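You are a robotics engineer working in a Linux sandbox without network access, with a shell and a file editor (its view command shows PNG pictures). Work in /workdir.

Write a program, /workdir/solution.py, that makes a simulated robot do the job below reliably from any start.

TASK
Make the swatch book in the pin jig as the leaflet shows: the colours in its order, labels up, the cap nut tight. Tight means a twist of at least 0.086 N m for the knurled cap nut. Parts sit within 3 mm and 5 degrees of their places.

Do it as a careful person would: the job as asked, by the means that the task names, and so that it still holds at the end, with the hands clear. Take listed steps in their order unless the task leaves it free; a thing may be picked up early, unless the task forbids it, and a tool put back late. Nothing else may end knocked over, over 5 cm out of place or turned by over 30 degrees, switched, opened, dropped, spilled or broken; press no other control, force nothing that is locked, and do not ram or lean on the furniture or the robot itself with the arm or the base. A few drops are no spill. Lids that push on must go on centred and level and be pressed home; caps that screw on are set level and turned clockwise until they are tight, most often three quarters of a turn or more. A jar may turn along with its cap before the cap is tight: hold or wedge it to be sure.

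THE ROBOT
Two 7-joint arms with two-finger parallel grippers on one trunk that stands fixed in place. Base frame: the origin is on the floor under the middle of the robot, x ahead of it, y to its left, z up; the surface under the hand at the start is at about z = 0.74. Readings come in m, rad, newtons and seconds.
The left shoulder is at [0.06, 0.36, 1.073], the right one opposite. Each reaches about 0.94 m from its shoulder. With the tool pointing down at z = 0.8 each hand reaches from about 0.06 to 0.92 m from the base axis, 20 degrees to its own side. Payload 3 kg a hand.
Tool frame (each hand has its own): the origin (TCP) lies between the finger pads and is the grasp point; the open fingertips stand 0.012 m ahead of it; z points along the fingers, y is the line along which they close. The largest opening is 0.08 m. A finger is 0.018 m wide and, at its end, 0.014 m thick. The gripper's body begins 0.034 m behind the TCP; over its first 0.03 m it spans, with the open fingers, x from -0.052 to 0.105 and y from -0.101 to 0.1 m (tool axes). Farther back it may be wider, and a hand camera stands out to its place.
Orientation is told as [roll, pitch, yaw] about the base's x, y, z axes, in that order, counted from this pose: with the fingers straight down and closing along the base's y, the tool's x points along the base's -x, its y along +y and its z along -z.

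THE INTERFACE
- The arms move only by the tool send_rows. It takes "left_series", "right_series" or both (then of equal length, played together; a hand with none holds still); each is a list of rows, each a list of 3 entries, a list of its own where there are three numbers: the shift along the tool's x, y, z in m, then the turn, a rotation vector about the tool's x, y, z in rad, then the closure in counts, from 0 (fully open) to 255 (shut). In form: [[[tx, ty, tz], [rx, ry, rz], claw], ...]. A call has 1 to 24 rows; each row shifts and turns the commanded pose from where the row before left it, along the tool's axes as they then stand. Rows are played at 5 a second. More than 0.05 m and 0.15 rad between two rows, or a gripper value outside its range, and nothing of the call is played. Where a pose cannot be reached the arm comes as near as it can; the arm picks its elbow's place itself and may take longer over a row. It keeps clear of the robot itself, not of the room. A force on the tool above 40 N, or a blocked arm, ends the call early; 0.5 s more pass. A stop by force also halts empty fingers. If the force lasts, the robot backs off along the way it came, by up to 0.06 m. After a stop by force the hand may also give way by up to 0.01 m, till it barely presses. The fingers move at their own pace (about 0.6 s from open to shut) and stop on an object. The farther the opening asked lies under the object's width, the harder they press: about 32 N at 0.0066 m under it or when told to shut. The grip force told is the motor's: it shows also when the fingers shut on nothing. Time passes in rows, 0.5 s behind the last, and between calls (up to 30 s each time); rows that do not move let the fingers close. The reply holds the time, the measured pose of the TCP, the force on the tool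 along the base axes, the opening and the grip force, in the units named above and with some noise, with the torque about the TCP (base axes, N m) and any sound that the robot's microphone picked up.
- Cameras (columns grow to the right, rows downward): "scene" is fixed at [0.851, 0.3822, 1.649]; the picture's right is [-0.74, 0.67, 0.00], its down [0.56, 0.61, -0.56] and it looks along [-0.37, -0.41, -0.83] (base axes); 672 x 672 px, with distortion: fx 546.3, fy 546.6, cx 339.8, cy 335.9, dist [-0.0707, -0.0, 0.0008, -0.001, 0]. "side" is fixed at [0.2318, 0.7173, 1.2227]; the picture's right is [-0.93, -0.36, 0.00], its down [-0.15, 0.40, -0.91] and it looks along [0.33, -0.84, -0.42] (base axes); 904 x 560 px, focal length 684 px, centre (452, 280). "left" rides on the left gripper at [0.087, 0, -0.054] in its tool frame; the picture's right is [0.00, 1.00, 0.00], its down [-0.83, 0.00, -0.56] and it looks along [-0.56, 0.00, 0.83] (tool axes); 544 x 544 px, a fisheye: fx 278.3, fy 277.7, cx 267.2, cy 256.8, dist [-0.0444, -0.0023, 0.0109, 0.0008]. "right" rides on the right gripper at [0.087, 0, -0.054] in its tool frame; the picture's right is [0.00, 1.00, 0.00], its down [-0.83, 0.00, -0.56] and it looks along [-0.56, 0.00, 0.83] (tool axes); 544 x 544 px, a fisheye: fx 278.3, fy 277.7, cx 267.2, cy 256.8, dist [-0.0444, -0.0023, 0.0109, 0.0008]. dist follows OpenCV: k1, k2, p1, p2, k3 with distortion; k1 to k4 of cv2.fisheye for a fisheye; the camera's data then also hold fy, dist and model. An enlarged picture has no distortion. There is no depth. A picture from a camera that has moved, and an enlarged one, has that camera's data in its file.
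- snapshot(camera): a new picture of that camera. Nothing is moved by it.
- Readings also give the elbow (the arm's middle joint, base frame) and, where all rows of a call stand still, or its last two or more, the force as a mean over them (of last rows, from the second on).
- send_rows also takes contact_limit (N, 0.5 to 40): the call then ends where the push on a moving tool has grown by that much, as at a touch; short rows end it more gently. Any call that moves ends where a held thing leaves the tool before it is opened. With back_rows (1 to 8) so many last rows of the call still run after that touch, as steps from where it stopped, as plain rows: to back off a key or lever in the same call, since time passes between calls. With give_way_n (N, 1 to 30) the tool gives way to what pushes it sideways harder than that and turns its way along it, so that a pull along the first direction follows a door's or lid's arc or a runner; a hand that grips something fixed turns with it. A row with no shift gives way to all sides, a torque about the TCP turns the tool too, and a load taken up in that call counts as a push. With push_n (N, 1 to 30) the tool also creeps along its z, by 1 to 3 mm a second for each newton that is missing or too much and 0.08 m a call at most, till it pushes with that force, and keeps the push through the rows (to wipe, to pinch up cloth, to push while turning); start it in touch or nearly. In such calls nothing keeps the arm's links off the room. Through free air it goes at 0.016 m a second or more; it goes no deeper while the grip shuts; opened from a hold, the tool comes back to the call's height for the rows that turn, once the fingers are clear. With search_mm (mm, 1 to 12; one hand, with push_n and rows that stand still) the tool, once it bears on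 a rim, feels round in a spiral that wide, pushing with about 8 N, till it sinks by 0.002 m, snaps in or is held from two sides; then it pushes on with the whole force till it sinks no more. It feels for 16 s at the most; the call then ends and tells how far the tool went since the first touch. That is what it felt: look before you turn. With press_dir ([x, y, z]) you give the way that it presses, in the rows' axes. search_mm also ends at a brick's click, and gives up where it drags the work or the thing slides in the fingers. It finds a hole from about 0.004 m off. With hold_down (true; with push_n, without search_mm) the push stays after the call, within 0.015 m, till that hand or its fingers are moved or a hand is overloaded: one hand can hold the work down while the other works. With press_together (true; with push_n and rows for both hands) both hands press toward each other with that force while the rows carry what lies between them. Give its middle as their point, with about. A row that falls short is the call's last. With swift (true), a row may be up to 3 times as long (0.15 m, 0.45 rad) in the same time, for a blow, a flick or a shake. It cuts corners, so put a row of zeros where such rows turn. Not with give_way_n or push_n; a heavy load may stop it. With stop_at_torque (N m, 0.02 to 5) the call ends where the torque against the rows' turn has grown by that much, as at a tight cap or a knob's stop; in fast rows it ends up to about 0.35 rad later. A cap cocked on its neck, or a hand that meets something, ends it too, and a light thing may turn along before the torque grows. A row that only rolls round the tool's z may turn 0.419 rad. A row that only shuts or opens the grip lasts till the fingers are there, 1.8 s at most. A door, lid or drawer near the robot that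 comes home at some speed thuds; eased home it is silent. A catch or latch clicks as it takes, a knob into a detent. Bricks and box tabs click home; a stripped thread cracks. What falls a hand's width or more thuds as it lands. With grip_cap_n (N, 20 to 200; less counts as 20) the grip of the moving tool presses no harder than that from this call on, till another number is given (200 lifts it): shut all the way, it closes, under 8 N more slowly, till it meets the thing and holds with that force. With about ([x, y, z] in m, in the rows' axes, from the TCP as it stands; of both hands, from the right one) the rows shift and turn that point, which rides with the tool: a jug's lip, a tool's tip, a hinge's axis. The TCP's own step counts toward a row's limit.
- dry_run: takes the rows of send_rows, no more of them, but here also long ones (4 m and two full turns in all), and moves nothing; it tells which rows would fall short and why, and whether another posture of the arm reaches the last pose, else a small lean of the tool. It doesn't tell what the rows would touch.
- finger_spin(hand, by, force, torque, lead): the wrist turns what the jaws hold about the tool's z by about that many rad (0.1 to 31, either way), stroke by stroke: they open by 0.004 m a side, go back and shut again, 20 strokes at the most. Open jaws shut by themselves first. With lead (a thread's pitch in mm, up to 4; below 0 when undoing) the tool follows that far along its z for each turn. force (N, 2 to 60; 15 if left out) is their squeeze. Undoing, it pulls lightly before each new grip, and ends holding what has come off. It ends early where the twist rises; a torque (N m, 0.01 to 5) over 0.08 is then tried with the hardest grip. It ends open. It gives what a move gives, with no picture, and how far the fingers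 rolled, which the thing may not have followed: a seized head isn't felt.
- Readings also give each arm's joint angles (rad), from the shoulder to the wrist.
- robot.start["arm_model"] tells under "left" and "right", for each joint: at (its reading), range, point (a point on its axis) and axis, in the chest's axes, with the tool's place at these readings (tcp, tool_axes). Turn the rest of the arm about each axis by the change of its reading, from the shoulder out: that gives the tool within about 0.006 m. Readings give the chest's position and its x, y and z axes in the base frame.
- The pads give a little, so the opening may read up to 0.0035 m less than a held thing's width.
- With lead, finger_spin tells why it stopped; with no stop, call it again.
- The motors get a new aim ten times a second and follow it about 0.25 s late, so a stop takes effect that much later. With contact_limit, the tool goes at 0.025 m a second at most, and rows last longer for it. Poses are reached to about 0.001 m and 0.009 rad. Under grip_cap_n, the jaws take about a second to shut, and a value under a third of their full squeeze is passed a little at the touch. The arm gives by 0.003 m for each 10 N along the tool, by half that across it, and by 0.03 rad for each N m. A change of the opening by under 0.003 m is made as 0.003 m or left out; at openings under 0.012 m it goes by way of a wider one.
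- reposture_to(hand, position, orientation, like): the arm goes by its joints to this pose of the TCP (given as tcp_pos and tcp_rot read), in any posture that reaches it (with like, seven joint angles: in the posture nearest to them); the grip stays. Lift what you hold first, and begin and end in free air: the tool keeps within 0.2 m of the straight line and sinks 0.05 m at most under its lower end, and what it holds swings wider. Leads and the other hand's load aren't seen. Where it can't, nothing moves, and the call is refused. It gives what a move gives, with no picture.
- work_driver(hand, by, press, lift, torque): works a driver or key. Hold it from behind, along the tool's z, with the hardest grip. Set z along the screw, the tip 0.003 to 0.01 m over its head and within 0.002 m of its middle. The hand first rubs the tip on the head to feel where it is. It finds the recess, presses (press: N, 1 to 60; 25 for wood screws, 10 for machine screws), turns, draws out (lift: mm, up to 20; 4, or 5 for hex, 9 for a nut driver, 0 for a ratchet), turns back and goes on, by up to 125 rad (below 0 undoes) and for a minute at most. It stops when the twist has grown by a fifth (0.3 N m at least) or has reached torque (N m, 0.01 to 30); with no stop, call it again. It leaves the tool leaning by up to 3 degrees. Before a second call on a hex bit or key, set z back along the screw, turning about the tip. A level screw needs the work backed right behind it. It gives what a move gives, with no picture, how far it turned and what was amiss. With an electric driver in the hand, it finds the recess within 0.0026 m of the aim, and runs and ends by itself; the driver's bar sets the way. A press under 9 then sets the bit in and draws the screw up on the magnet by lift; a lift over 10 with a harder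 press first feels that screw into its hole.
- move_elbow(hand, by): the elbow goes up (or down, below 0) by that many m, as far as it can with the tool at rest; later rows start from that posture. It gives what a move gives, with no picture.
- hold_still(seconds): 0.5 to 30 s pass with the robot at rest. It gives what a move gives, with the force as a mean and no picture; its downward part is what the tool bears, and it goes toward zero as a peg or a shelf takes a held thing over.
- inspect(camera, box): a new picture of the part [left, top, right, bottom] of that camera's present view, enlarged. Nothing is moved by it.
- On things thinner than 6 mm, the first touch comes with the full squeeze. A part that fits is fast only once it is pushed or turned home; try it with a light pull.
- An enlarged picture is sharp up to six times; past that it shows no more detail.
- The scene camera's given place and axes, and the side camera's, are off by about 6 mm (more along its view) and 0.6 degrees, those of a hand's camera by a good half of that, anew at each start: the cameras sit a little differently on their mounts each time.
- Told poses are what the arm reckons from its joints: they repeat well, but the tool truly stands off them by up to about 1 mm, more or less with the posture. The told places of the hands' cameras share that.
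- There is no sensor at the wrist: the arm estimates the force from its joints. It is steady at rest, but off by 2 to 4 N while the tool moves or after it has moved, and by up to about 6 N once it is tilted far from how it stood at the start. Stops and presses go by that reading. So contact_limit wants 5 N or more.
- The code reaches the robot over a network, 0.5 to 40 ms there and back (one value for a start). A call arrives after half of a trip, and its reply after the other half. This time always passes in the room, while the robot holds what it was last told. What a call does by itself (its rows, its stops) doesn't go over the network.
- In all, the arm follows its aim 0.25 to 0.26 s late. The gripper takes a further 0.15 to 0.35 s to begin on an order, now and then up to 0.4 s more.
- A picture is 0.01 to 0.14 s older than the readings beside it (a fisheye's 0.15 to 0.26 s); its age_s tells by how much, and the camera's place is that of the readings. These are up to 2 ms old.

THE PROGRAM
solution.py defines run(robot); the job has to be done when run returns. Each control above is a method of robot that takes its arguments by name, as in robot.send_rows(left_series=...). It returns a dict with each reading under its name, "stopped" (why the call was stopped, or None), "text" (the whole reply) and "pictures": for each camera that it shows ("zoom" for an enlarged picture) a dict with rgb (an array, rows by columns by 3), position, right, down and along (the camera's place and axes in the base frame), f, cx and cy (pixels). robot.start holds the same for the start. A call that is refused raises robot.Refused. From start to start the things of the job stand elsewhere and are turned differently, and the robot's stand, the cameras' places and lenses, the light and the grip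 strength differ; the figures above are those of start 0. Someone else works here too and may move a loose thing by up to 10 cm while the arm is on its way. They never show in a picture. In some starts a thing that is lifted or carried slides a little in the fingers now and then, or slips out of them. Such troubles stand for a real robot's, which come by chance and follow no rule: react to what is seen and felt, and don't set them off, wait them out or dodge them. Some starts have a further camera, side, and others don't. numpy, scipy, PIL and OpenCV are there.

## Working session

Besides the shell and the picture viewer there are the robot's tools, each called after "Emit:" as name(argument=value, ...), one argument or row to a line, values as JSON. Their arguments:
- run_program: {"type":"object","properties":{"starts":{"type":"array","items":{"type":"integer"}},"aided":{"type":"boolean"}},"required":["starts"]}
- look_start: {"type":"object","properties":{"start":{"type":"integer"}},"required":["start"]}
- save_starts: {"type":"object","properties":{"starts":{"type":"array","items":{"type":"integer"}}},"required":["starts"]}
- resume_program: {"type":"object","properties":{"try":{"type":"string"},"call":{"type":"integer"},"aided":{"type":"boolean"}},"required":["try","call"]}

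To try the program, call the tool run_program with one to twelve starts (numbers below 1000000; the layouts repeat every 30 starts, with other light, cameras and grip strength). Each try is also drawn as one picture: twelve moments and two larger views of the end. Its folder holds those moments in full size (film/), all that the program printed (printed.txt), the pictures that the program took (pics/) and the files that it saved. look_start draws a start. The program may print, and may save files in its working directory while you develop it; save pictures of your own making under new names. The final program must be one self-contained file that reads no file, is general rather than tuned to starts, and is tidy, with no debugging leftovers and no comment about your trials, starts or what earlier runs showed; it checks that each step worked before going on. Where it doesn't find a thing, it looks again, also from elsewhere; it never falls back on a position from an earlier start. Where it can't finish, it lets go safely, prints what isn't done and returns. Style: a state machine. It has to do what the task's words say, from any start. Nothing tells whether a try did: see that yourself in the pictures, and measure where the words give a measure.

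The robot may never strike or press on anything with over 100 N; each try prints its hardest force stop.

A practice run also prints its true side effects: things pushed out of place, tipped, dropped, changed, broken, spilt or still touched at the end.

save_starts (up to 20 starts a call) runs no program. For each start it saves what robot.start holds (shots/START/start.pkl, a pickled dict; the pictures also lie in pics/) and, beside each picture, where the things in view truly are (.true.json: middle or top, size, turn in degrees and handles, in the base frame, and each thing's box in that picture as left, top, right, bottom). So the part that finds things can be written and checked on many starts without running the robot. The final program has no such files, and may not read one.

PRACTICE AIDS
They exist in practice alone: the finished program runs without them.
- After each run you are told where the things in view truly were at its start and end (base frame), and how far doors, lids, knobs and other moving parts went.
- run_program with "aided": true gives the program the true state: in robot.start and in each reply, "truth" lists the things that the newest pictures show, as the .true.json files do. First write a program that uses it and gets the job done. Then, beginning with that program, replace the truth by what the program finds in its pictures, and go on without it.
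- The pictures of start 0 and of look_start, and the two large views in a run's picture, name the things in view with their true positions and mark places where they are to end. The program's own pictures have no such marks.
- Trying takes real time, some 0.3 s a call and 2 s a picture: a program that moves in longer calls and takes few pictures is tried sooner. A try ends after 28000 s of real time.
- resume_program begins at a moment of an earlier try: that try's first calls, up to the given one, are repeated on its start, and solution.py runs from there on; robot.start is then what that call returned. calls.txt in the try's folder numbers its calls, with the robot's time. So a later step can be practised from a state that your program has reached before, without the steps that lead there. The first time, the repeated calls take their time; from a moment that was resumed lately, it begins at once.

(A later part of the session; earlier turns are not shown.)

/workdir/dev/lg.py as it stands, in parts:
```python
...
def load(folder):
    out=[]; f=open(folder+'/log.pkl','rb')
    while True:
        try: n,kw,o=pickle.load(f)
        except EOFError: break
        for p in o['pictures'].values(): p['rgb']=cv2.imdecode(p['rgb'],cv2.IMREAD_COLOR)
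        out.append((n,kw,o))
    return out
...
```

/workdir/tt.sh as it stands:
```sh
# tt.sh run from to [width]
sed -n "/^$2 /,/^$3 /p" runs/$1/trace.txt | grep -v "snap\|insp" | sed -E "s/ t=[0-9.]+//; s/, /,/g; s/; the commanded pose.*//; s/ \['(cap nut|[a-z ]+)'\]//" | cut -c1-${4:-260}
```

Emit:
run_program(
  starts=[140,128,131,138,146,120,121,122,123,124,125,126],
)

```text
start 140: the program ran to its end; ended at 775 s after 417 calls; force stops 0; side effects: none; picture: runs/037_start140/film.png
truly, at the start (base frame, m): back cover middle [0.732, -0.225, 0.776], turned 27.0 degrees; sample board middle [0.548, 0.151, 0.755], turned -85.0 degrees; sample board middle [0.547, -0.347, 0.755], turned -91.0 degrees; sample board middle [0.702, -0.353, 0.755], turned -93.0 degrees; sample board middle [0.704, 0.163, 0.755], turned -84.0 degrees; sample board middle [0.553, -0.183, 0.755], turned -92.0 degrees; sample board middle [0.555, 0.069, 0.755], turned -86.0 degrees; sample board middle [0.706, -0.271, 0.755], turned -91.0 degrees; sample board middle [0.711, 0.082, 0.755], turned -86.0 degrees; sample board middle [0.542, 0.232, 0.755], turned -85.0 degrees; sample board middle [0.55, -0.265, 0.755], turned -92.0 degrees; sample board middle [0.697, 0.245, 0.755], turned -86.0 degrees; title cover middle [0.709, -0.189, 0.755], turned -92.0 degrees; knurled cap nut middle [0.801, -0.447, 0.746], turned 65.0 degrees; stitcher flywheel middle [0.64, -0.588, 1.195], turned to -0.0 degrees (shut 0.0, open 360.0); punched section middle [0.545, 0.38, 0.829], turned -90.0 degrees
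truly, at the end (base frame, m): back cover middle [0.678, -0.07, 0.777], turned -90.0 degrees; sample board middle [0.678, -0.07, 0.762], turned -90.0 degrees; sample board middle [0.677, -0.071, 0.764], turned -90.0 degrees; sample board middle [0.678, -0.071, 0.767], turned -90.0 degrees; sample board middle [0.678, -0.071, 0.769], turned -90.0 degrees; sample board middle [0.677, -0.071, 0.772], turned -90.0 degrees; sample board middle [0.677, -0.071, 0.774], turned -90.0 degrees; sample board middle [0.678, -0.071, 0.776], turned -90.0 degrees; sample board middle [0.677, -0.071, 0.779], turned -90.0 degrees; sample board middle [0.678, -0.071, 0.781], turned -90.0 degrees; sample board middle [0.678, -0.071, 0.784], turned -90.0 degrees; sample board middle [0.678, -0.07, 0.786], turned -90.0 degrees; title cover middle [0.678, -0.07, 0.789], turned -90.0 degrees; knurled cap nut middle [0.726, -0.07, 0.796], turned 161.0 degrees; punched section middle [0.545, 0.38, 0.829], turned -90.0 degrees; back board middle [0.607, 0.38, 0.829], turned -90.0 degrees
truly, parts that move: stitcher flywheel turns from 0 (shut) to 360 (open) degrees: -0 at the start, -0 to -0 on the way, -0 at the end
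pink: it slipped out of the fingers
The swatch book is done.

start 128: the program ran to its end; ended at 734 s after 386 calls; force stops 0; side effects: none; picture: runs/037_start128/film.png
truly, at the start (base frame, m): back cover middle [0.514, 0.214, 0.776], turned -94.0 degrees; sample board middle [0.449, 0.169, 0.755], turned -87.0 degrees; sample board middle [0.451, -0.356, 0.755], turned -93.0 degrees; sample board middle [0.607, -0.367, 0.755], turned -95.0 degrees; sample board middle [0.605, 0.177, 0.755], turned -86.0 degrees; sample board middle [0.463, -0.192, 0.755], turned -94.0 degrees; sample board middle [0.453, 0.087, 0.755], turned -88.0 degrees; sample board middle [0.613, -0.286, 0.755], turned -93.0 degrees; sample board middle [0.609, 0.095, 0.755], turned -88.0 degrees; sample board middle [0.445, 0.251, 0.755], turned -87.0 degrees; sample board middle [0.457, -0.274, 0.755], turned -94.0 degrees; sample board middle [0.6, 0.259, 0.755], turned -88.0 degrees; title cover middle [0.619, -0.204, 0.755], turned -94.0 degrees; knurled cap nut middle [0.458, -0.449, 0.746], turned 109.0 degrees; back board middle [0.507, 0.38, 0.829], turned -90.0 degrees; punched section middle [0.569, 0.38, 0.829], turned -90.0 degrees
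truly, at the end (base frame, m): back cover middle [0.579, -0.07, 0.777], turned -90.0 degrees; sample board middle [0.578, -0.07, 0.762], turned -90.0 degrees; sample board middle [0.579, -0.07, 0.764], turned -90.0 degrees; sample board middle [0.578, -0.071, 0.767], turned -90.0 degrees; sample board middle [0.579, -0.07, 0.769], turned -89.0 degrees; sample board middle [0.579, -0.07, 0.772], turned -89.0 degrees; sample board middle [0.578, -0.07, 0.774], turned -90.0 degrees; sample board middle [0.579, -0.07, 0.776], turned -90.0 degrees; sample board middle [0.579, -0.071, 0.779], turned -90.0 degrees; sample board middle [0.578, -0.071, 0.781], turned -90.0 degrees; sample board middle [0.578, -0.07, 0.784], turned -90.0 degrees; sample board middle [0.579, -0.07, 0.786], turned -90.0 degrees; title cover middle [0.579, -0.07, 0.789], turned -90.0 degrees; knurled cap nut middle [0.627, -0.07, 0.796], turned -172.0 degrees; punched section middle [0.445, 0.38, 0.829], turned -90.0 degrees; back board middle [0.507, 0.38, 0.829], turned -90.0 degrees
orange: it caught on the post or a pin
The swatch book is done.

start 131: the program ran to its end; ended at 668 s after 363 calls; force stops 0; side effects: none; picture: runs/037_start131/film.png
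truly, at the start (base frame, m): back cover middle [0.504, -0.374, 0.776], turned 58.0 degrees; sample board middle [0.532, 0.131, 0.755], turned -90.0 degrees; sample board middle [0.491, -0.373, 0.755], turned -93.0 degrees; sample board middle [0.647, -0.385, 0.755], turned -95.0 degrees; sample board middle [0.688, 0.131, 0.755], turned -89.0 degrees; sample board middle [0.503, -0.21, 0.755], turned -94.0 degrees; sample board middle [0.532, 0.049, 0.755], turned -91.0 degrees; sample board middle [0.653, -0.303, 0.755], turned -93.0 degrees; sample board middle [0.688, 0.049, 0.755], turned -91.0 degrees; sample board middle [0.532, 0.213, 0.755], turned -90.0 degrees; sample board middle [0.497, -0.292, 0.755], turned -94.0 degrees; sample board middle [0.688, 0.213, 0.755], turned -91.0 degrees; title cover middle [0.659, -0.221, 0.755], turned -94.0 degrees; knurled cap nut middle [0.689, -0.459, 0.746], turned -17.0 degrees; stitcher driver middle [0.484, -0.686, 1.034], slid to -0.0 (shut 0.0, open 0.028); stitcher flywheel middle [0.59, -0.588, 1.195], turned to -0.0 degrees (shut 0.0, open 360.0)
truly, at the end (base frame, m): back cover middle [0.628, -0.07, 0.777], turned -90.0 degrees; sample board middle [0.628, -0.07, 0.762], turned -90.0 degrees; sample board middle [0.628, -0.07, 0.764], turned -90.0 degrees; sample board middle [0.627, -0.07, 0.767], turned -90.0 degrees; sample board middle [0.627, -0.07, 0.769], turned -90.0 degrees; sample board middle [0.627, -0.07, 0.772], turned -90.0 degrees; sample board middle [0.628, -0.07, 0.774], turned -89.0 degrees; sample board middle [0.628, -0.07, 0.776], turned -90.0 degrees; sample board middle [0.627, -0.07, 0.779], turned -90.0 degrees; sample board middle [0.627, -0.07, 0.781], turned -90.0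 degrees; sample board middle [0.627, -0.07, 0.784], turned -90.0 degrees; sample board middle [0.627, -0.07, 0.786], turned -89.0 degrees; title cover middle [0.627, -0.07, 0.789], turned -89.0 degrees; knurled cap nut middle [0.676, -0.07, 0.796], turned 151.0 degrees; punched section middle [0.495, 0.38, 0.829], turned -90.0 degrees; back board middle [0.557, 0.38, 0.829], turned -90.0 degrees
truly, parts that move: stitcher driver slides from 0 (shut) to 28 (open) mm: -0 at the start, -0 to -0 on the way, -0 at the end; stitcher flywheel turns from 0 (shut) to 360 (open) degrees: -0 at the start, -0 to -0 on the way, -0 at the end
The swatch book is done.

start 138: the program ran to its end; ended at 749 s after 406 calls; force stops 0; side effects: none; picture: runs/037_start138/film.png
truly, at the start (base frame, m): back cover middle [0.463, 0.097, 0.776], turned 71.0 degrees; sample board middle [0.407, 0.121, 0.755], turned -98.0 degrees; sample board middle [0.391, -0.406, 0.755], turned -93.0 degrees; sample board middle [0.547, -0.416, 0.755], turned -95.0 degrees; sample board middle [0.561, 0.098, 0.755], turned -97.0 degrees; sample board middle [0.402, -0.243, 0.755], turned -94.0 degrees; sample board middle [0.395, 0.04, 0.755], turned -99.0 degrees; sample board middle [0.552, -0.334, 0.755], turned -92.0 degrees; sample board middle [0.549, 0.017, 0.755], turned -99.0 degrees; sample board middle [0.419, 0.202, 0.755], turned -98.0 degrees; sample board middle [0.397, -0.324, 0.755], turned -93.0 degrees; sample board middle [0.573, 0.179, 0.755], turned -99.0 degrees; title cover middle [0.558, -0.253, 0.755], turned -94.0 degrees; knurled cap nut middle [0.444, -0.492, 0.746], turned 150.0 degrees; drying rack middle [0.474, -0.329, 0.747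], turned -94.0 degrees; punched section middle [0.519, 0.33, 0.829], turned -90.0 degrees
truly, at the end (base frame, m): back cover middle [0.528, -0.12, 0.777], turned -90.0 degrees; sample board middle [0.527, -0.12, 0.762], turned -90.0 degrees; sample board middle [0.527, -0.12, 0.764], turned -90.0 degrees; sample board middle [0.527, -0.121, 0.767], turned -90.0 degrees; sample board middle [0.527, -0.121, 0.769], turned -90.0 degrees; sample board middle [0.527, -0.121, 0.772], turned -90.0 degrees; sample board middle [0.527, -0.12, 0.774], turned -90.0 degrees; sample board middle [0.527, -0.12, 0.776], turned -90.0 degrees; sample board middle [0.527, -0.12, 0.779], turned -90.0 degrees; sample board middle [0.527, -0.12, 0.781], turned -90.0 degrees; sample board middle [0.527, -0.12, 0.784], turned -90.0 degrees; sample board middle [0.527, -0.12, 0.786], turned -90.0 degrees; title cover middle [0.528, -0.12, 0.789], turned -90.0 degrees; knurled cap nut middle [0.576, -0.12, 0.796], turned -129.0 degrees; back board middle [0.457, 0.33, 0.829], turned -90.0 degrees; punched section middle [0.395, 0.33, 0.829], turned -90.0 degrees
truly, parts that move: stitcher flywheel turns from 0 (shut) to 360 (open) degrees: -0 at the start, -0 to -0 on the way, -0 at the end
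The swatch book is done.

start 146: the program ran to its end; ended at 704 s after 369 calls; force stops 0; side effects: none; picture: runs/037_start146/film.png
truly, at the start (base frame, m): back cover middle [0.472, -0.346, 0.776], turned -177.0 degrees; sample board middle [0.45, 0.133, 0.755], turned -90.0 degrees; sample board middle [0.454, -0.402, 0.755], turned -85.0 degrees; sample board middle [0.609, -0.391, 0.755], turned -87.0 degrees; sample board middle [0.606, 0.134, 0.755], turned -89.0 degrees; sample board middle [0.442, -0.239, 0.755], turned -86.0 degrees; sample board middle [0.451, 0.051, 0.755], turned -90.0 degrees; sample board middle [0.603, -0.309, 0.755], turned -85.0 degrees; sample board middle [0.607, 0.052, 0.755], turned -91.0 degrees; sample board middle [0.449, 0.215, 0.755], turned -89.0 degrees; sample board middle [0.448, -0.321, 0.755], turned -85.0 degrees; sample board middle [0.605, 0.216, 0.755], turned -91.0 degrees; title cover middle [0.597, -0.227, 0.755], turned -86.0 degrees; knurled cap nut middle [0.5, -0.48, 0.746], turned 70.0 degrees; stitcher flywheel middle [0.54, -0.588, 1.195], turned to -0.0 degrees (shut 0.0, open 360.0); drying rack middle [0.525, -0.315, 0.747], turned -86.0 degrees
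truly, at the end (base frame, m): back cover middle [0.578, -0.07, 0.777], turned -90.0 degrees; sample board middle [0.578, -0.071, 0.762], turned -90.0 degrees; sample board middle [0.579, -0.071, 0.764], turned -90.0 degrees; sample board middle [0.579, -0.071, 0.767], turned -90.0 degrees; sample board middle [0.579, -0.071, 0.769], turned -91.0 degrees; sample board middle [0.579, -0.07, 0.772], turned -90.0 degrees; sample board middle [0.579, -0.071, 0.774], turned -90.0 degrees; sample board middle [0.579, -0.071, 0.776], turned -90.0 degrees; sample board middle [0.579, -0.071, 0.779], turned -90.0 degrees; sample board middle [0.579, -0.07, 0.781], turned -90.0 degrees; sample board middle [0.579, -0.071, 0.784], turned -90.0 degrees; sample board middle [0.579, -0.07, 0.786], turned -90.0 degrees; title cover middle [0.579, -0.071, 0.789], turned -90.0 degrees; knurled cap nut middle [0.627, -0.071, 0.796], turned -119.0 degrees; punched section middle [0.445, 0.38, 0.829], turned -90.0 degrees; back board middle [0.507, 0.38, 0.829], turned -90.0 degrees
truly, parts that move: stitcher flywheel turns from 0 (shut) to 360 (open) degrees: -0 at the start, -0 to -0 on the way, -0 at the end
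orange: it slipped out of the fingers
The swatch book is done.

start 120: the program ran to its end; ended at 659 s after 360 calls; force stops 0; side effects: none; picture: runs/037_start120/film.png
truly, at the start (base frame, m): back cover middle [0.51, -0.211, 0.775], turned 39.0 degrees; sample board middle [0.514, 0.159, 0.755], turned -87.0 degrees; sample board middle [0.54, -0.417, 0.755], turned -87.0 degrees; sample board middle [0.696, -0.409, 0.755], turned -89.0 degrees; sample board middle [0.67, 0.167, 0.755], turned -86.0 degrees; sample board middle [0.532, -0.253, 0.755], turned -88.0 degrees; sample board middle [0.518, 0.077, 0.755], turned -88.0 degrees; sample board middle [0.692, -0.327, 0.755], turned -86.0 degrees; sample board middle [0.674, 0.085, 0.755], turned -88.0 degrees; sample board middle [0.51, 0.241, 0.755], turned -87.0 degrees; sample board middle [0.536, -0.335, 0.755], turned -87.0 degrees; sample board middle [0.665, 0.249, 0.755], turned -88.0 degrees; title cover middle [0.688, -0.245, 0.755], turned -87.0 degrees; knurled cap nut middle [0.44, -0.323, 0.746], turned 71.0 degrees; drying rack middle [0.592, 0.163, 0.747], turned -87.0 degrees; stitcher flywheel middle [0.59, -0.588, 1.195], turned to -0.0 degrees (shut 0.0, open 360.0)
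truly, at the end (base frame, m): back cover middle [0.628, -0.07, 0.777], turned -90.0 degrees; sample board middle [0.628, -0.07, 0.762], turned -90.0 degrees; sample board middle [0.629, -0.07, 0.764], turned -90.0 degrees; sample board middle [0.629, -0.07, 0.767], turned -90.0 degrees; sample board middle [0.629, -0.07, 0.769], turned -90.0 degrees; sample board middle [0.629, -0.07, 0.772], turned -90.0 degrees; sample board middle [0.629, -0.071, 0.774], turned -90.0 degrees; sample board middle [0.629, -0.071, 0.776], turned -90.0 degrees; sample board middle [0.629, -0.071, 0.779], turned -90.0 degrees; sample board middle [0.629, -0.071, 0.781], turned -90.0 degrees; sample board middle [0.629, -0.07, 0.784], turned -90.0 degrees; sample board middle [0.628, -0.07, 0.786], turned -90.0 degrees; title cover middle [0.628, -0.07, 0.789], turned -90.0 degrees; knurled cap nut middle [0.677, -0.07, 0.796], turned 152.0 degrees; punched section middle [0.495, 0.38, 0.829], turned -90.0 degrees; back board middle [0.557, 0.38, 0.829], turned -90.0 degrees
truly, parts that move: stitcher flywheel turns from 0 (shut) to 360 (open) degrees: -0 at the start, -0 to -0 on the way, -0 at the end
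The swatch book is done.

start 121: the program ran to its end; ended at 735 s after 404 calls; force stops 0; side effects: none; picture: runs/037_start121/film.png
truly, at the start (base frame, m): back cover middle [0.559, -0.02, 0.776], turned 166.0 degrees; sample board middle [0.514, 0.039, 0.755], turned -93.0 degrees; sample board middle [0.508, -0.452, 0.755], turned -91.0 degrees; sample board middle [0.664, -0.457, 0.755], turned -93.0 degrees; sample board middle [0.67, 0.031, 0.755], turned -92.0 degrees; sample board middle [0.513, -0.288, 0.755], turned -92.0 degrees; sample board middle [0.51, -0.043, 0.755], turned -94.0 degrees; sample board middle [0.667, -0.375, 0.755], turned -91.0 degrees; sample board middle [0.666, -0.051, 0.755], turned -94.0 degrees; sample board middle [0.519, 0.121, 0.755], turned -93.0 degrees; sample board middle [0.511, -0.37, 0.755], turned -91.0 degrees; sample board middle [0.675, 0.112, 0.755], turned -94.0 degrees; title cover middle [0.669, -0.293, 0.755], turned -92.0 degrees; knurled cap nut middle [0.655, -0.559, 0.746], turned 50.0 degrees; drying rack middle [0.592, 0.035, 0.747], turned -93.0 degrees; drying rack middle [0.589, -0.373, 0.747], turned -92.0 degrees
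truly, at the end (base frame, m): back cover middle [0.628, -0.17, 0.777], turned -90.0 degrees; sample board middle [0.628, -0.17, 0.762], turned -90.0 degrees; sample board middle [0.628, -0.171, 0.764], turned -90.0 degrees; sample board middle [0.627, -0.17, 0.767], turned -90.0 degrees; sample board middle [0.627, -0.17, 0.769], turned -90.0 degrees; sample board middle [0.628, -0.17, 0.772], turned -90.0 degrees; sample board middle [0.627, -0.17, 0.774], turned -90.0 degrees; sample board middle [0.628, -0.171, 0.776], turned -90.0 degrees; sample board middle [0.628, -0.171, 0.779], turned -90.0 degrees; sample board middle [0.628, -0.17, 0.781], turned -90.0 degrees; sample board middle [0.628, -0.17, 0.784], turned -90.0 degrees; sample board middle [0.628, -0.17, 0.786], turned -90.0 degrees; title cover middle [0.628, -0.17, 0.789], turned -90.0 degrees; knurled cap nut middle [0.676, -0.17, 0.796], turned -143.0 degrees; punched section middle [0.495, 0.28, 0.829], turned -90.0 degrees; back board middle [0.557, 0.28, 0.829], turned -90.0 degrees
truly, parts that move: stitcher driver slides from 0 (shut) to 28 (open) mm: -0 at the start, -0 to -0 on the way, -0 at the end
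The swatch book is done.

start 122: the program ran to its end; ended at 712 s after 379 calls; force stops 0; side effects: none; picture: runs/037_start122/film.png
truly, at the start (base frame, m): back cover middle [0.591, 0.116, 0.776], turned 41.0 degrees; sample board middle [0.495, 0.098, 0.755], turned -87.0 degrees; sample board middle [0.5, -0.435, 0.755], turned -86.0 degrees; sample board middle [0.656, -0.428, 0.755], turned -88.0 degrees; sample board middle [0.651, 0.106, 0.755], turned -86.0 degrees; sample board middle [0.492, -0.271, 0.755], turned -87.0 degrees; sample board middle [0.499, 0.016, 0.755], turned -88.0 degrees; sample board middle [0.652, -0.346, 0.755], turned -86.0 degrees; sample board middle [0.655, 0.024, 0.755], turned -88.0 degrees; sample board middle [0.49, 0.182, 0.755], turned -87.0 degrees; sample board middle [0.496, -0.353, 0.755], turned -87.0 degrees; sample board middle [0.647, 0.187, 0.755], turned -88.0 degrees; title cover middle [0.648, -0.264, 0.755], turned -87.0 degrees; knurled cap nut middle [0.771, -0.507, 0.746], turned 103.0 degrees; stitcher flywheel middle [0.59, -0.638, 1.195], turned to -0.0 degrees (shut 0.0, open 360.0); drying rack middle [0.574, -0.35, 0.747], turned -87.0 degrees
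truly, at the end (base frame, m): back cover middle [0.628, -0.12, 0.777], turned -90.0 degrees; sample board middle [0.628, -0.12, 0.762], turned -90.0 degrees; sample board middle [0.628, -0.121, 0.764], turned -90.0 degrees; sample board middle [0.628, -0.12, 0.767], turned -90.0 degrees; sample board middle [0.628, -0.12, 0.769], turned -90.0 degrees; sample board middle [0.628, -0.12, 0.772], turned -90.0 degrees; sample board middle [0.628, -0.12, 0.774], turned -90.0 degrees; sample board middle [0.628, -0.12, 0.776], turned -90.0 degrees; sample board middle [0.628, -0.121, 0.779], turned -90.0 degrees; sample board middle [0.628, -0.12, 0.781], turned -90.0 degrees; sample board middle [0.628, -0.12, 0.784], turned -90.0 degrees; sample board middle [0.628, -0.12, 0.786], turned -90.0 degrees; title cover middle [0.628, -0.12, 0.789], turned -90.0 degrees; knurled cap nut middle [0.676, -0.12, 0.796], turned -84.0 degrees; punched section middle [0.495, 0.33, 0.829], turned -90.0 degrees; back board middle [0.557, 0.33, 0.829], turned -90.0 degrees
truly, parts that move: stitcher flywheel turns from 0 (shut) to 360 (open) degrees: -0 at the start, -0 to -0 on the way, -0 at the end; stitcher driver slides from 0 (shut) to 28 (open) mm: -0 at the start, -0 to -0 on the way, -0 at the end
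The swatch book is done.

start 123: the program ran to its end; ended at 231 s after 107 calls; force stops 0; side effects: none; picture: runs/037_start123/film.png
truly, at the start (base frame, m): back cover middle [0.356, -0.296, 0.776], turned 41.0 degrees; sample board middle [0.387, 0.102, 0.755], turned -89.0 degrees; sample board middle [0.375, -0.448, 0.755], turned -88.0 degrees; sample board middle [0.531, -0.445, 0.755], turned -90.0 degrees; sample board middle [0.543, 0.105, 0.755], turned -88.0 degrees; sample board middle [0.373, -0.284, 0.755], turned -89.0 degrees; sample board middle [0.388, 0.02, 0.755], turned -90.0 degrees; sample board middle [0.53, -0.363, 0.755], turned -88.0 degrees; sample board middle [0.544, 0.023, 0.755], turned -90.0 degrees; sample board middle [0.385, 0.184, 0.755], turned -88.0 degrees; sample board middle [0.374, -0.366, 0.755], turned -89.0 degrees; sample board middle [0.541, 0.187, 0.755], turned -90.0 degrees; title cover middle [0.529, -0.281, 0.755], turned -89.0 degrees; knurled cap nut middle [0.274, -0.137, 0.746], turned 59.0 degrees; stitcher flywheel middle [0.44, -0.638, 1.195], turned to -0.0 degrees (shut 0.0, open 360.0); stitcher driver middle [0.334, -0.736, 1.034], slid to -0.0 (shut 0.0, open 0.028)
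truly, at the end (base frame, m): back cover middle [0.356, -0.296, 0.776], turned 41.0 degrees; sample board middle [0.387, 0.102, 0.755], turned -89.0 degrees; sample board middle [0.375, -0.448, 0.755], turned -88.0 degrees; sample board middle [0.531, -0.445, 0.755], turned -90.0 degrees; sample board middle [0.543, 0.105, 0.755], turned -88.0 degrees; sample board middle [0.373, -0.284, 0.755], turned -89.0 degrees; sample board middle [0.388, 0.02, 0.755], turned -90.0 degrees; sample board middle [0.53, -0.363, 0.755], turned -88.0 degrees; sample board middle [0.544, 0.023, 0.755], turned -90.0 degrees; sample board middle [0.385, 0.184, 0.755], turned -88.0 degrees; sample board middle [0.374, -0.366, 0.755], turned -89.0 degrees; sample board middle [0.541, 0.187, 0.755], turned -90.0 degrees; title cover middle [0.529, -0.281, 0.755], turned -89.0 degrees; knurled cap nut middle [0.274, -0.137, 0.746], turned 59.0 degrees; back board middle [0.407, 0.33, 0.829], turned -90.0 degrees; punched section middle [0.345, 0.33, 0.829], turned -90.0 degrees
truly, parts that move: stitcher flywheel turns from 0 (shut) to 360 (open) degrees: -0 at the start, -0 to -0 on the way, -0 at the end; stitcher driver slides from 0 (shut) to 28 (open) mm: -0 at the start, -0 to -0 on the way, -0 at the end
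back cover: the right hand did not get to where it was sent
back cover: the fingers did not get at it
back cover: the fingers did not get at it
back cover: the fingers did not get at it
back cover: the fingers did not get at it
back cover: there is no room to grip it
back cover: there is no room to grip it
back cover: there is no room to grip it
back cover: there is no room to grip it
Not done: back cover, grey, brown, pink, purple, blue, teal, green, yellow, orange, red, white, title cover, cap nut

start 124: the program ran to its end; ended at 695 s after 347 calls; force stops 0; side effects: none; picture: runs/037_start124/film.png
truly, at the start (base frame, m): back cover middle [0.526, 0.002, 0.775], turned -156.0 degrees; sample board middle [0.538, 0.144, 0.755], turned -91.0 degrees; sample board middle [0.511, -0.359, 0.755], turned -83.0 degrees; sample board middle [0.666, -0.343, 0.755], turned -85.0 degrees; sample board middle [0.694, 0.141, 0.755], turned -90.0 degrees; sample board middle [0.495, -0.196, 0.755], turned -84.0 degrees; sample board middle [0.536, 0.062, 0.755], turned -92.0 degrees; sample board middle [0.658, -0.262, 0.755], turned -83.0 degrees; sample board middle [0.692, 0.059, 0.755], turned -92.0 degrees; sample board middle [0.54, 0.226, 0.755], turned -91.0 degrees; sample board middle [0.503, -0.277, 0.755], turned -84.0 degrees; sample board middle [0.696, 0.223, 0.755], turned -92.0 degrees; title cover middle [0.65, -0.18, 0.755], turned -84.0 degrees; knurled cap nut middle [0.79, -0.252, 0.746], turned -39.0 degrees; drying rack middle [0.581, -0.27, 0.747], turned -84.0 degrees; back board middle [0.557, 0.38, 0.829], turned -90.0 degrees
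truly, at the end (base frame, m): back cover middle [0.628, -0.07, 0.777], turned -90.0 degrees; sample board middle [0.628, -0.07, 0.762], turned -90.0 degrees; sample board middle [0.628, -0.07, 0.764], turned -91.0 degrees; sample board middle [0.628, -0.07, 0.767], turned -91.0 degrees; sample board middle [0.628, -0.07, 0.769], turned -90.0 degrees; sample board middle [0.627, -0.07, 0.771], turned -90.0 degrees; sample board middle [0.627, -0.07, 0.774], turned -90.0 degrees; sample board middle [0.627, -0.071, 0.776], turned -90.0 degrees; sample board middle [0.628, -0.071, 0.779], turned -90.0 degrees; sample board middle [0.627, -0.071, 0.781], turned -91.0 degrees; sample board middle [0.627, -0.071, 0.784], turned -91.0 degrees; sample board middle [0.627, -0.071, 0.786], turned -91.0 degrees; title cover middle [0.627, -0.07, 0.789], turned -91.0 degrees; knurled cap nut middle [0.676, -0.071, 0.796], turned -89.0 degrees; punched section middle [0.495, 0.38, 0.829], turned -90.0 degrees; back board middle [0.557, 0.38, 0.829], turned -90.0 degrees
truly, parts that move: stitcher driver slides from 0 (shut) to 28 (open) mm: -0 at the start, -0 to -0 on the way, -0 at the end
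The swatch book is done.

start 125: the program ran to its end; ended at 712 s after 383 calls; force stops 0; side effects: none; picture: runs/037_start125/film.png
truly, at the start (base frame, m): back cover middle [0.492, 0.202, 0.776], turned -90.0 degrees; sample board middle [0.471, 0.137, 0.755], turned -81.0 degrees; sample board middle [0.468, -0.366, 0.755], turned -90.0 degrees; sample board middle [0.624, -0.369, 0.755], turned -92.0 degrees; sample board middle [0.625, 0.161, 0.755], turned -80.0 degrees; sample board middle [0.47, -0.202, 0.755], turned -91.0 degrees; sample board middle [0.483, 0.056, 0.755], turned -82.0 degrees; sample board middle [0.625, -0.287, 0.755], turned -90.0 degrees; sample board middle [0.637, 0.08, 0.755], turned -82.0 degrees; sample board middle [0.459, 0.219, 0.755], turned -81.0 degrees; sample board middle [0.469, -0.284, 0.755], turned -90.0 degrees; sample board middle [0.613, 0.242, 0.755], turned -82.0 degrees; title cover middle [0.626, -0.205, 0.755], turned -91.0 degrees; knurled cap nut middle [0.411, -0.432, 0.746], turned 86.0 degrees; drying rack middle [0.547, -0.285, 0.747], turned -91.0 degrees; drying rack middle [0.548, 0.149, 0.747], turned -81.0 degrees
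truly, at the end (base frame, m): back cover middle [0.578, -0.07, 0.777], turned -91.0 degrees; sample board middle [0.578, -0.07, 0.762], turned -90.0 degrees; sample board middle [0.578, -0.07, 0.764], turned -91.0 degrees; sample board middle [0.578, -0.07, 0.767], turned -91.0 degrees; sample board middle [0.578, -0.07, 0.769], turned -90.0 degrees; sample board middle [0.578, -0.07, 0.772], turned -90.0 degrees; sample board middle [0.578, -0.071, 0.774], turned -91.0 degrees; sample board middle [0.578, -0.07, 0.776], turned -90.0 degrees; sample board middle [0.578, -0.07, 0.779], turned -91.0 degrees; sample board middle [0.578, -0.07, 0.781], turned -90.0 degrees; sample board middle [0.578, -0.07, 0.784], turned -91.0 degrees; sample board middle [0.578, -0.07, 0.786], turned -91.0 degrees; title cover middle [0.578, -0.07, 0.789], turned -91.0 degrees; knurled cap nut middle [0.627, -0.071, 0.796], turned 152.0 degrees; punched section middle [0.445, 0.38, 0.829], turned -90.0 degrees; back board middle [0.507, 0.38, 0.829], turned -90.0 degrees
truly, parts that move: stitcher driver slides from 0 (shut) to 28 (open) mm: -0 at the start, -0 to -0 on the way, -0 at the end
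white: it caught on the post or a pin
The swatch book is done.

start 126: the program ran to its end; ended at 721 s after 377 calls; force stops 0; side effects: none; picture: runs/037_start126/film.png
truly, at the start (base frame, m): back cover middle [0.534, -0.241, 0.776], turned 9.0 degrees; sample board middle [0.473, 0.179, 0.755], turned -95.0 degrees; sample board middle [0.516, -0.403, 0.755], turned -94.0 degrees; sample board middle [0.671, -0.416, 0.755], turned -96.0 degrees; sample board middle [0.628, 0.164, 0.755], turned -94.0 degrees; sample board middle [0.529, -0.24, 0.755], turned -95.0 degrees; sample board middle [0.465, 0.097, 0.755], turned -96.0 degrees; sample board middle [0.678, -0.335, 0.755], turned -94.0 degrees; sample board middle [0.62, 0.083, 0.755], turned -96.0 degrees; sample board middle [0.48, 0.26, 0.755], turned -95.0 degrees; sample board middle [0.522, -0.321, 0.755], turned -94.0 degrees; sample board middle [0.636, 0.246, 0.755], turned -96.0 degrees; title cover middle [0.685, -0.253, 0.755], turned -95.0 degrees; knurled cap nut middle [0.393, -0.241, 0.746], turned -164.0 degrees; drying rack middle [0.6, -0.328, 0.747], turned -95.0 degrees; back board middle [0.507, 0.38, 0.829], turned -90.0 degrees
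truly, at the end (base frame, m): back cover middle [0.578, -0.07, 0.777], turned -90.0 degrees; sample board middle [0.578, -0.07, 0.762], turned -90.0 degrees; sample board middle [0.578, -0.07, 0.764], turned -90.0 degrees; sample board middle [0.578, -0.07, 0.767], turned -90.0 degrees; sample board middle [0.578, -0.07, 0.769], turned -90.0 degrees; sample board middle [0.578, -0.07, 0.772], turned -90.0 degrees; sample board middle [0.578, -0.07, 0.774], turned -90.0 degrees; sample board middle [0.578, -0.07, 0.776], turned -90.0 degrees; sample board middle [0.578, -0.07, 0.779], turned -90.0 degrees; sample board middle [0.578, -0.07, 0.781], turned -90.0 degrees; sample board middle [0.579, -0.07, 0.784], turned -90.0 degrees; sample board middle [0.579, -0.07, 0.786], turned -90.0 degrees; title cover middle [0.579, -0.07, 0.789], turned -90.0 degrees; knurled cap nut middle [0.627, -0.071, 0.796], turned -82.0 degrees; punched section middle [0.445, 0.38, 0.829], turned -90.0 degrees; back board middle [0.507, 0.38, 0.829], turned -90.0 degrees
truly, parts that move: stitcher flywheel turns from 0 (shut) to 360 (open) degrees: -0 at the start, -0 to -0 on the way, -0 at the end
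The swatch book is done.
```

```bash
cd /workdir && sh tt.sh 037_start123 26 50 330; grep -h shows_label runs/037*/trace.txt | awk '{print $3}' | sort -n | tr '\n' ' '
```

```text
26 send r  p=[427.7,-369.7,968.8] r=[0.0,0.0,0.006] w=0.08 g=0.1 F=[1.1,1.0,2.5] q=[-0.1,-0.4,0.1,2.8,0.0,0.8,-0.1]
  # find_boards {'back cover': 0.92,'title cover': 1.0,'brown': 0.86,'pink': 1.0,'blue': 0.59,'teal': 0.95,'green': 1.0,'yellow': 1.0,'red': 0.88}
  # bench_limits [  inf 0.448]
  # == read_leaflet
28 send r  p=[527.0,-149.4,1088.0] r=[0.002,-0.351,0.004] w=0.08 g=0.1 F=[-0.8,2.0,2.0] q=[-0.0,-0.3,0.4,2.4,-0.0,0.7,0.5]
  # == next_part
  # == approach
  # plan [-122.4,-176.1,10.3] rpy[0.0,0.0,130.5] right [46.5,0.0,30.0] rpy[0.0,0.0,0.0] 0.0 None
30 send r  p=[325.3,-261.8,858.3] r=[0.002,0.007,2.281] w=0.0205 g=0.1 F=[-0.8,2.3,3.5] q=[1.1,-0.4,-1.0,3.0,-0.9,0.5,-1.4]
  # find_boards back cover [355.2,-295.9,758.9] rpy[-0.5,0.3,130.6] s=0.97 c=[-0.463 -0.007 -0.022] rel=0.00 ev=[ 0.96  0.    0.11 -0.02]
  # plan [-122.7,-175.5,10.9] rpy[0.0,0.0,130.3] right [46.5,0.0,30.0] rpy[0.0,0.0,0.0] 0.0 None
  # == pick
32 move r {'by': 0.3} p=[325.4,-261.9,858.3] r=[0.002,0.007,2.281] w=0.0205 g=0.1 F=[-0.8,2.3,3.4] q=[1.1,-0.4,-1.0,3.0,-0.9,0.5,-1.4] !! ['right hand out of reach,approached as far as the arm can: row 1']
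33 send r  p=[325.6,-260.1,815.7] r=[-0.002,-0.005,2.281] w=0.0205 g=0.0 F=[-0.4,0.4,4.1] q=[1.5,-0.1,-1.3,3.0,-0.7,0.2,-1.5] !! ["right hand out of reach,approached as far as the arm can: row 4 (row 4: the arm would meet the robot's body; short by 0.005 m and 0.0 rad)"]
34 send r  p=[325.2,-260.1,815.6] r=[-0.002,-0.005,2.281] w=0.0205 g=0.1 F=[1.5,2.2,3.5] q=[1.5,-0.1,-1.3,3.0,-0.7,0.2,-1.5] !! ["right hand out of reach,approached as far as the arm can: row 1 (row 1: the arm would meet the robot's body; short by 0.004 m and 0.0 rad)"]
  # SETBACK the right hand did not get to where it was sent
  # == recover
35 send r  p=[325.2,-260.1,815.7] r=[-0.002,-0.005,2.281] w=0.0205 g=0.0 F=[1.6,2.2,3.4] q=[1.5,-0.1,-1.3,3.0,-0.7,0.2,-1.5]
36 send r  p=[324.9,-260.3,835.6] r=[-0.002,-0.005,2.281] w=0.0205 g=0.0 F=[-1.7,1.4,2.0] q=[1.2,-0.3,-1.2,3.0,-0.8,0.3,-1.4]
  # == search
37 move r {'by': 0.3} p=[324.9,-260.2,835.6] r=[-0.002,-0.005,2.281] w=0.0205 g=0.1 F=[-1.8,1.3,1.9] q=[1.2,-0.3,-1.2,3.0,-0.8,0.3,-1.4] !! ['right hand out of reach,approached as far as the arm can: row 1']
38 send r  p=[347.4,-269.6,968.3] r=[-0.002,-0.002,-0.003] w=0.0205 g=0.1 F=[-0.8,1.8,3.2] q=[0.7,-0.7,-0.5,3.0,-0.4,0.9,0.6]
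  # find_boards {'back cover': 0.98,'grey': 1.0,'brown': 0.92,'pink': 1.0,'blue': 0.61,'teal': 0.98,'yellow': 1.0,'red': 0.85,'title cover': 0.98}
  # == approach
  # plan [-122.1,-176.2,9.6] rpy[0.0,0.0,130.3] right [46.5,0.0,30.0] rpy[0.0,0.0,0.0] 0.0 None
40 move r {'by': 0.3} p=[347.5,-269.7,968.1] r=[-0.002,-0.002,-0.003] w=0.0205 g=0.0 F=[-0.4,3.3,1.7] q=[0.6,-0.7,-0.4,3.0,-0.3,0.9,0.5] !! ['right hand out of reach,approached as far as the arm can: row 1']
41 send r  p=[324.6,-261.1,857.9] r=[0.005,-0.002,2.279] w=0.0205 g=0.0 F=[-0.2,3.5,3.0] q=[1.1,-0.4,-1.0,3.0,-0.9,0.5,-1.4]
  # find_boards back cover [355.0,-295.6,759.0] rpy[0.1,0.1,130.6] s=0.96 c=[-0.423 -0.01  -0.02 ] rel=0.00 ev=[ 0.93  0.    0.01 -0.04]
  # plan [-123.0,-175.2,11.0] rpy[0.0,0.0,130.3] right [46.5,0.0,30.0] rpy[0.0,0.0,0.0] 0.0 None
  # == pick
43 move r {'by': 0.3} p=[324.7,-261.2,857.9] r=[0.005,-0.002,2.279] w=0.0205 g=0.0 F=[-0.1,3.6,2.9] q=[1.1,-0.4,-1.0,3.0,-0.9,0.5,-1.4] !! ['right hand out of reach,approached as far as the arm can: row 1']
44 send r  p=[325.0,-260.6,838.3] r=[-0.005,0.002,2.277] w=0.0205 g=0.0 F=[-2.1,2.9,1.7] q=[1.2,-0.3,-1.1,3.0,-0.8,0.3,-1.4]
45 send r {'contact_limit': 7} p=[325.4,-260.3,816.6] r=[-0.005,0.002,2.277] w=0.0205 g=0.2 F=[0.6,0.6,3.9] q=[1.4,-0.1,-1.3,3.0,-0.7,0.2,-1.4]
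  # SETBACK the fingers did not get at it
  # == recover
46 send r  p=[325.4,-260.2,816.6] r=[-0.005,0.002,2.277] w=0.0205 g=0.0 F=[0.4,0.5,4.0] q=[1.4,-0.1,-1.3,3.0,-0.7,0.2,-1.4]
47 send r  p=[325.8,-260.1,836.4] r=[-0.005,0.004,2.277] w=0.0205 g=0.1 F=[0.7,3.2,2.4] q=[1.2,-0.3,-1.2,3.0,-0.9,0.3,-1.3]
  # == search
48 move r {'by': 0.3} p=[325.6,-260.1,836.4] r=[-0.005,0.002,2.277] w=0.0205 g=0.0 F=[0.8,2.7,3.5] q=[1.2,-0.3,-1.2,3.0,-0.9,0.3,-1.3] !! ['right hand out of reach,approached as far as the arm can: row 1']
49 send r  p=[347.2,-270.0,968.2] r=[-0.002,0.0,0.002] w=0.0205 g=0.0 F=[0.7,1.7,1.9] q=[0.7,-0.7,-0.5,3.0,-0.4,0.9,0.6]
0.003 0.003 0.004 0.004 0.004 0.004 0.004 0.005 0.005 0.005 0.005 0.005 0.005 0.005 0.005 0.005 0.006 0.006 0.006 0.006 0.006 0.006 0.007 0.007 0.007 0.007 0.007 0.007 0.008 0.008 0.008 0.008 0.008 0.008 0.008 0.008 0.008 0.008 0.009 0.009 0.009 0.009 0.009 0.009 0.010 0.010 0.010 0.010 0.010 0.010 0.011 0.011 0.013 0.013 0.014 0.015 0.016 0.192 0.218 0.224 0.230 0.236 0.237 0.239 0.243 0.243 0.246 0.248 0.250 0.250 0.250 0.252 0.256 0.257 0.257 0.258 0.259 0.259 0.260 0.261 0.261 0.261 0.265 0.266 0.266 0.266 0.267 0.268 0.269 0.271 0.272 0.272 0.275 0.275 0.275 0.275 0.276 0.277 0.278 0.278 0.279 0.281 0.282 0.284 0.284 0.284 0.285 0.287 0.287 0.288 0.293 0.293 0.295 0.297 0.297 0.298 0.298 0.302 0.302 0.302 0.303 0.304 0.305 0.305 0.305 0.305 0.306 0.318 0.320 0.321 0.324 0.326 0.327 0.328 0.329 0.330 0.332 0.332 0.333 0.336 0.337 0.337 0.338 0.340 0.341 0.341 0.342 0.343 0.343 0.349 0.350 0.350 0.359 0.361 
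```

```bash
cd /workdir && cat dev/z.py; python dev/z.py 037_start120; ls v | head -50; ls shots/0 shots/0/pics; python -c "
import json,glob
d=json.load(open(glob.glob('shots/0/pics/*scene*true.json')[0]))
print(json.dumps(d)[:2500])"
```

```text
from c import *
def zooms(pat):
    out=[]
    for d in sorted(glob.glob('runs/'+pat+'*')):
        a=states(d)[-1][2][1]; rd=None; last=None
        for i,(n,kw,o) in enumerate(load(d)):
            if 'left_tcp_pos' in o: rd=o
            if n=='snapshot': last=o['pictures'][kw['camera']]
            if n=='inspect' and last is not None:
                h=kw['camera']; v=View(last,hp(rd,h),rd[h+'_gripper_width'],a['mount'][h],a['balance'][h])
                t=[np.array(t['centre']) for t in o.get('truth',[]) if 'nut' in t['name']]
                out.append((d[5:].replace('start','')+':'+str(i),v,CloseUp(o['pictures']['zoom'],v),t[0] if t else None))
    return out
def sheet(T,n=8,s=150):
    T=[cv2.resize(t,(s,s),interpolation=cv2.INTER_AREA) for t in T]; T+=[T[0]*0]*(-len(T)%n)
    cv2.imwrite('v/a.png',np.vstack([np.hstack(T[k:k+n]) for k in range(0,len(T),n)]))
if __name__=='__main__':
    T=[]
    for name,v,z,t in zooms(sys.argv[1]):
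        im=z.picture['rgb'][...,::-1].copy()
        if t is not None: cv2.circle(im,tuple(np.int32(z.project(t))),6,(0,0,255),-1)
        cv2.putText(im,name[4:]+f" {im.shape[1]}x{im.shape[0]}",(5,50),0,1.6,(255,255,255),3); T.append(im)
    sheet(T)
a.png
b.png
c.png
rz0.png
rz2.png
rz3.png
shots/0:
pics
start.pkl

shots/0/pics:
000_left.json
000_left.png
000_left.true.json
000_right.json
000_right.png
000_right.true.json
000_scene.json
000_scene.png
000_scene.true.json
000_side.json
000_side.png
000_side.true.json
{"time_s": 0.0, "things": [{"name": "back cover", "centre": [0.51, -0.211, 0.775], "size": [0.052, 0.125, 0.039], "yaw": 39.0, "tilt": 2, "foot_top_z": [0.753, 0.797], "box": [238, 294, 303, 325]}, {"name": "sample board", "centre": [0.514, 0.159, 0.755], "size": [0.052, 0.125, 0.002], "yaw": -87.0, "tilt": 0, "foot_top_z": [0.754, 0.756], "box": [364, 407, 432, 472]}, {"name": "sample board", "centre": [0.54, -0.417, 0.755], "size": [0.052, 0.125, 0.002], "yaw": -87.0, "tilt": 0, "foot_top_z": [0.754, 0.756], "box": [172, 239, 231, 282]}, {"name": "sample board", "centre": [0.696, -0.409, 0.755], "size": [0.052, 0.125, 0.002], "yaw": -89.0, "tilt": 0, "foot_top_z": [0.754, 0.756], "box": [108, 277, 173, 324]}, {"name": "sample board", "centre": [0.67, 0.167, 0.755], "size": [0.052, 0.125, 0.002], "yaw": -86.0, "tilt": 0, "foot_top_z": [0.754, 0.756], "box": [297, 464, 372, 538]}, {"name": "sample board", "centre": [0.532, -0.253, 0.755], "size": [0.052, 0.125, 0.002], "yaw": -88.0, "tilt": 0, "foot_top_z": [0.754, 0.756], "box": [218, 280, 280, 328]}, {"name": "sample board", "centre": [0.518, 0.077, 0.755], "size": [0.052, 0.125, 0.002], "yaw": -88.0, "tilt": 0, "foot_top_z": [0.754, 0.756], "box": [331, 378, 398, 440]}, {"name": "sample board", "centre":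 [0.692, -0.327, 0.755], "size": [0.052, 0.125, 0.002], "yaw": -86.0, "tilt": 0, "foot_top_z": [0.754, 0.756], "box": [130, 299, 196, 349]}, {"name": "sample board", "centre": [0.674, 0.085, 0.755], "size": [0.052, 0.125, 0.002], "yaw": -88.0, "tilt": 0, "foot_top_z": [0.754, 0.756], "box": [264, 433, 337, 502]}, {"name": "sample board", "centre": [0.51, 0.241, 0.755], "size": [0.052, 0.125, 0.002], "yaw": -87.0, "tilt": 0, "foot_top_z": [0.754, 0.756], "box": [400, 436, 468, 507]}, {"name": "sample board", "centre": [0.536, -0.335, 0.755], "size": [0.052, 0.125, 0.002], "yaw": -87.0, "tilt": 0, "foot_top_z": [0.754, 0.756], "box": [194, 259, 255, 305]}, {"name": "sample board", "centre": [0.665, 0.249, 0.755], "size": [0.052, 0.125, 0.002], "yaw": -88.0, "tilt": 0, "foot_top_z": [0.754, 0.756], "box": [333, 499, 410, 577]}, {"name": "title cover", "centre": [0.688, -0.245, 0.755], "size": [0.052, 0.125, 0.002], "yaw": -87.0, "tilt": 0, "foot_top_z": [0.754, 0.756], "box": [153, 322, 220, 376]}, {"name": "knurled cap nut", "centre": [0.44, -0.323, 0.746], "size": [0.018, 0.018, 0.012], "yaw": 71.0, "tilt": 0, "foot_top_z": [0.74, 0.751], "box": [261, 261, 270, 269]}, {"name": "stitcher flywheel", "centre
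```

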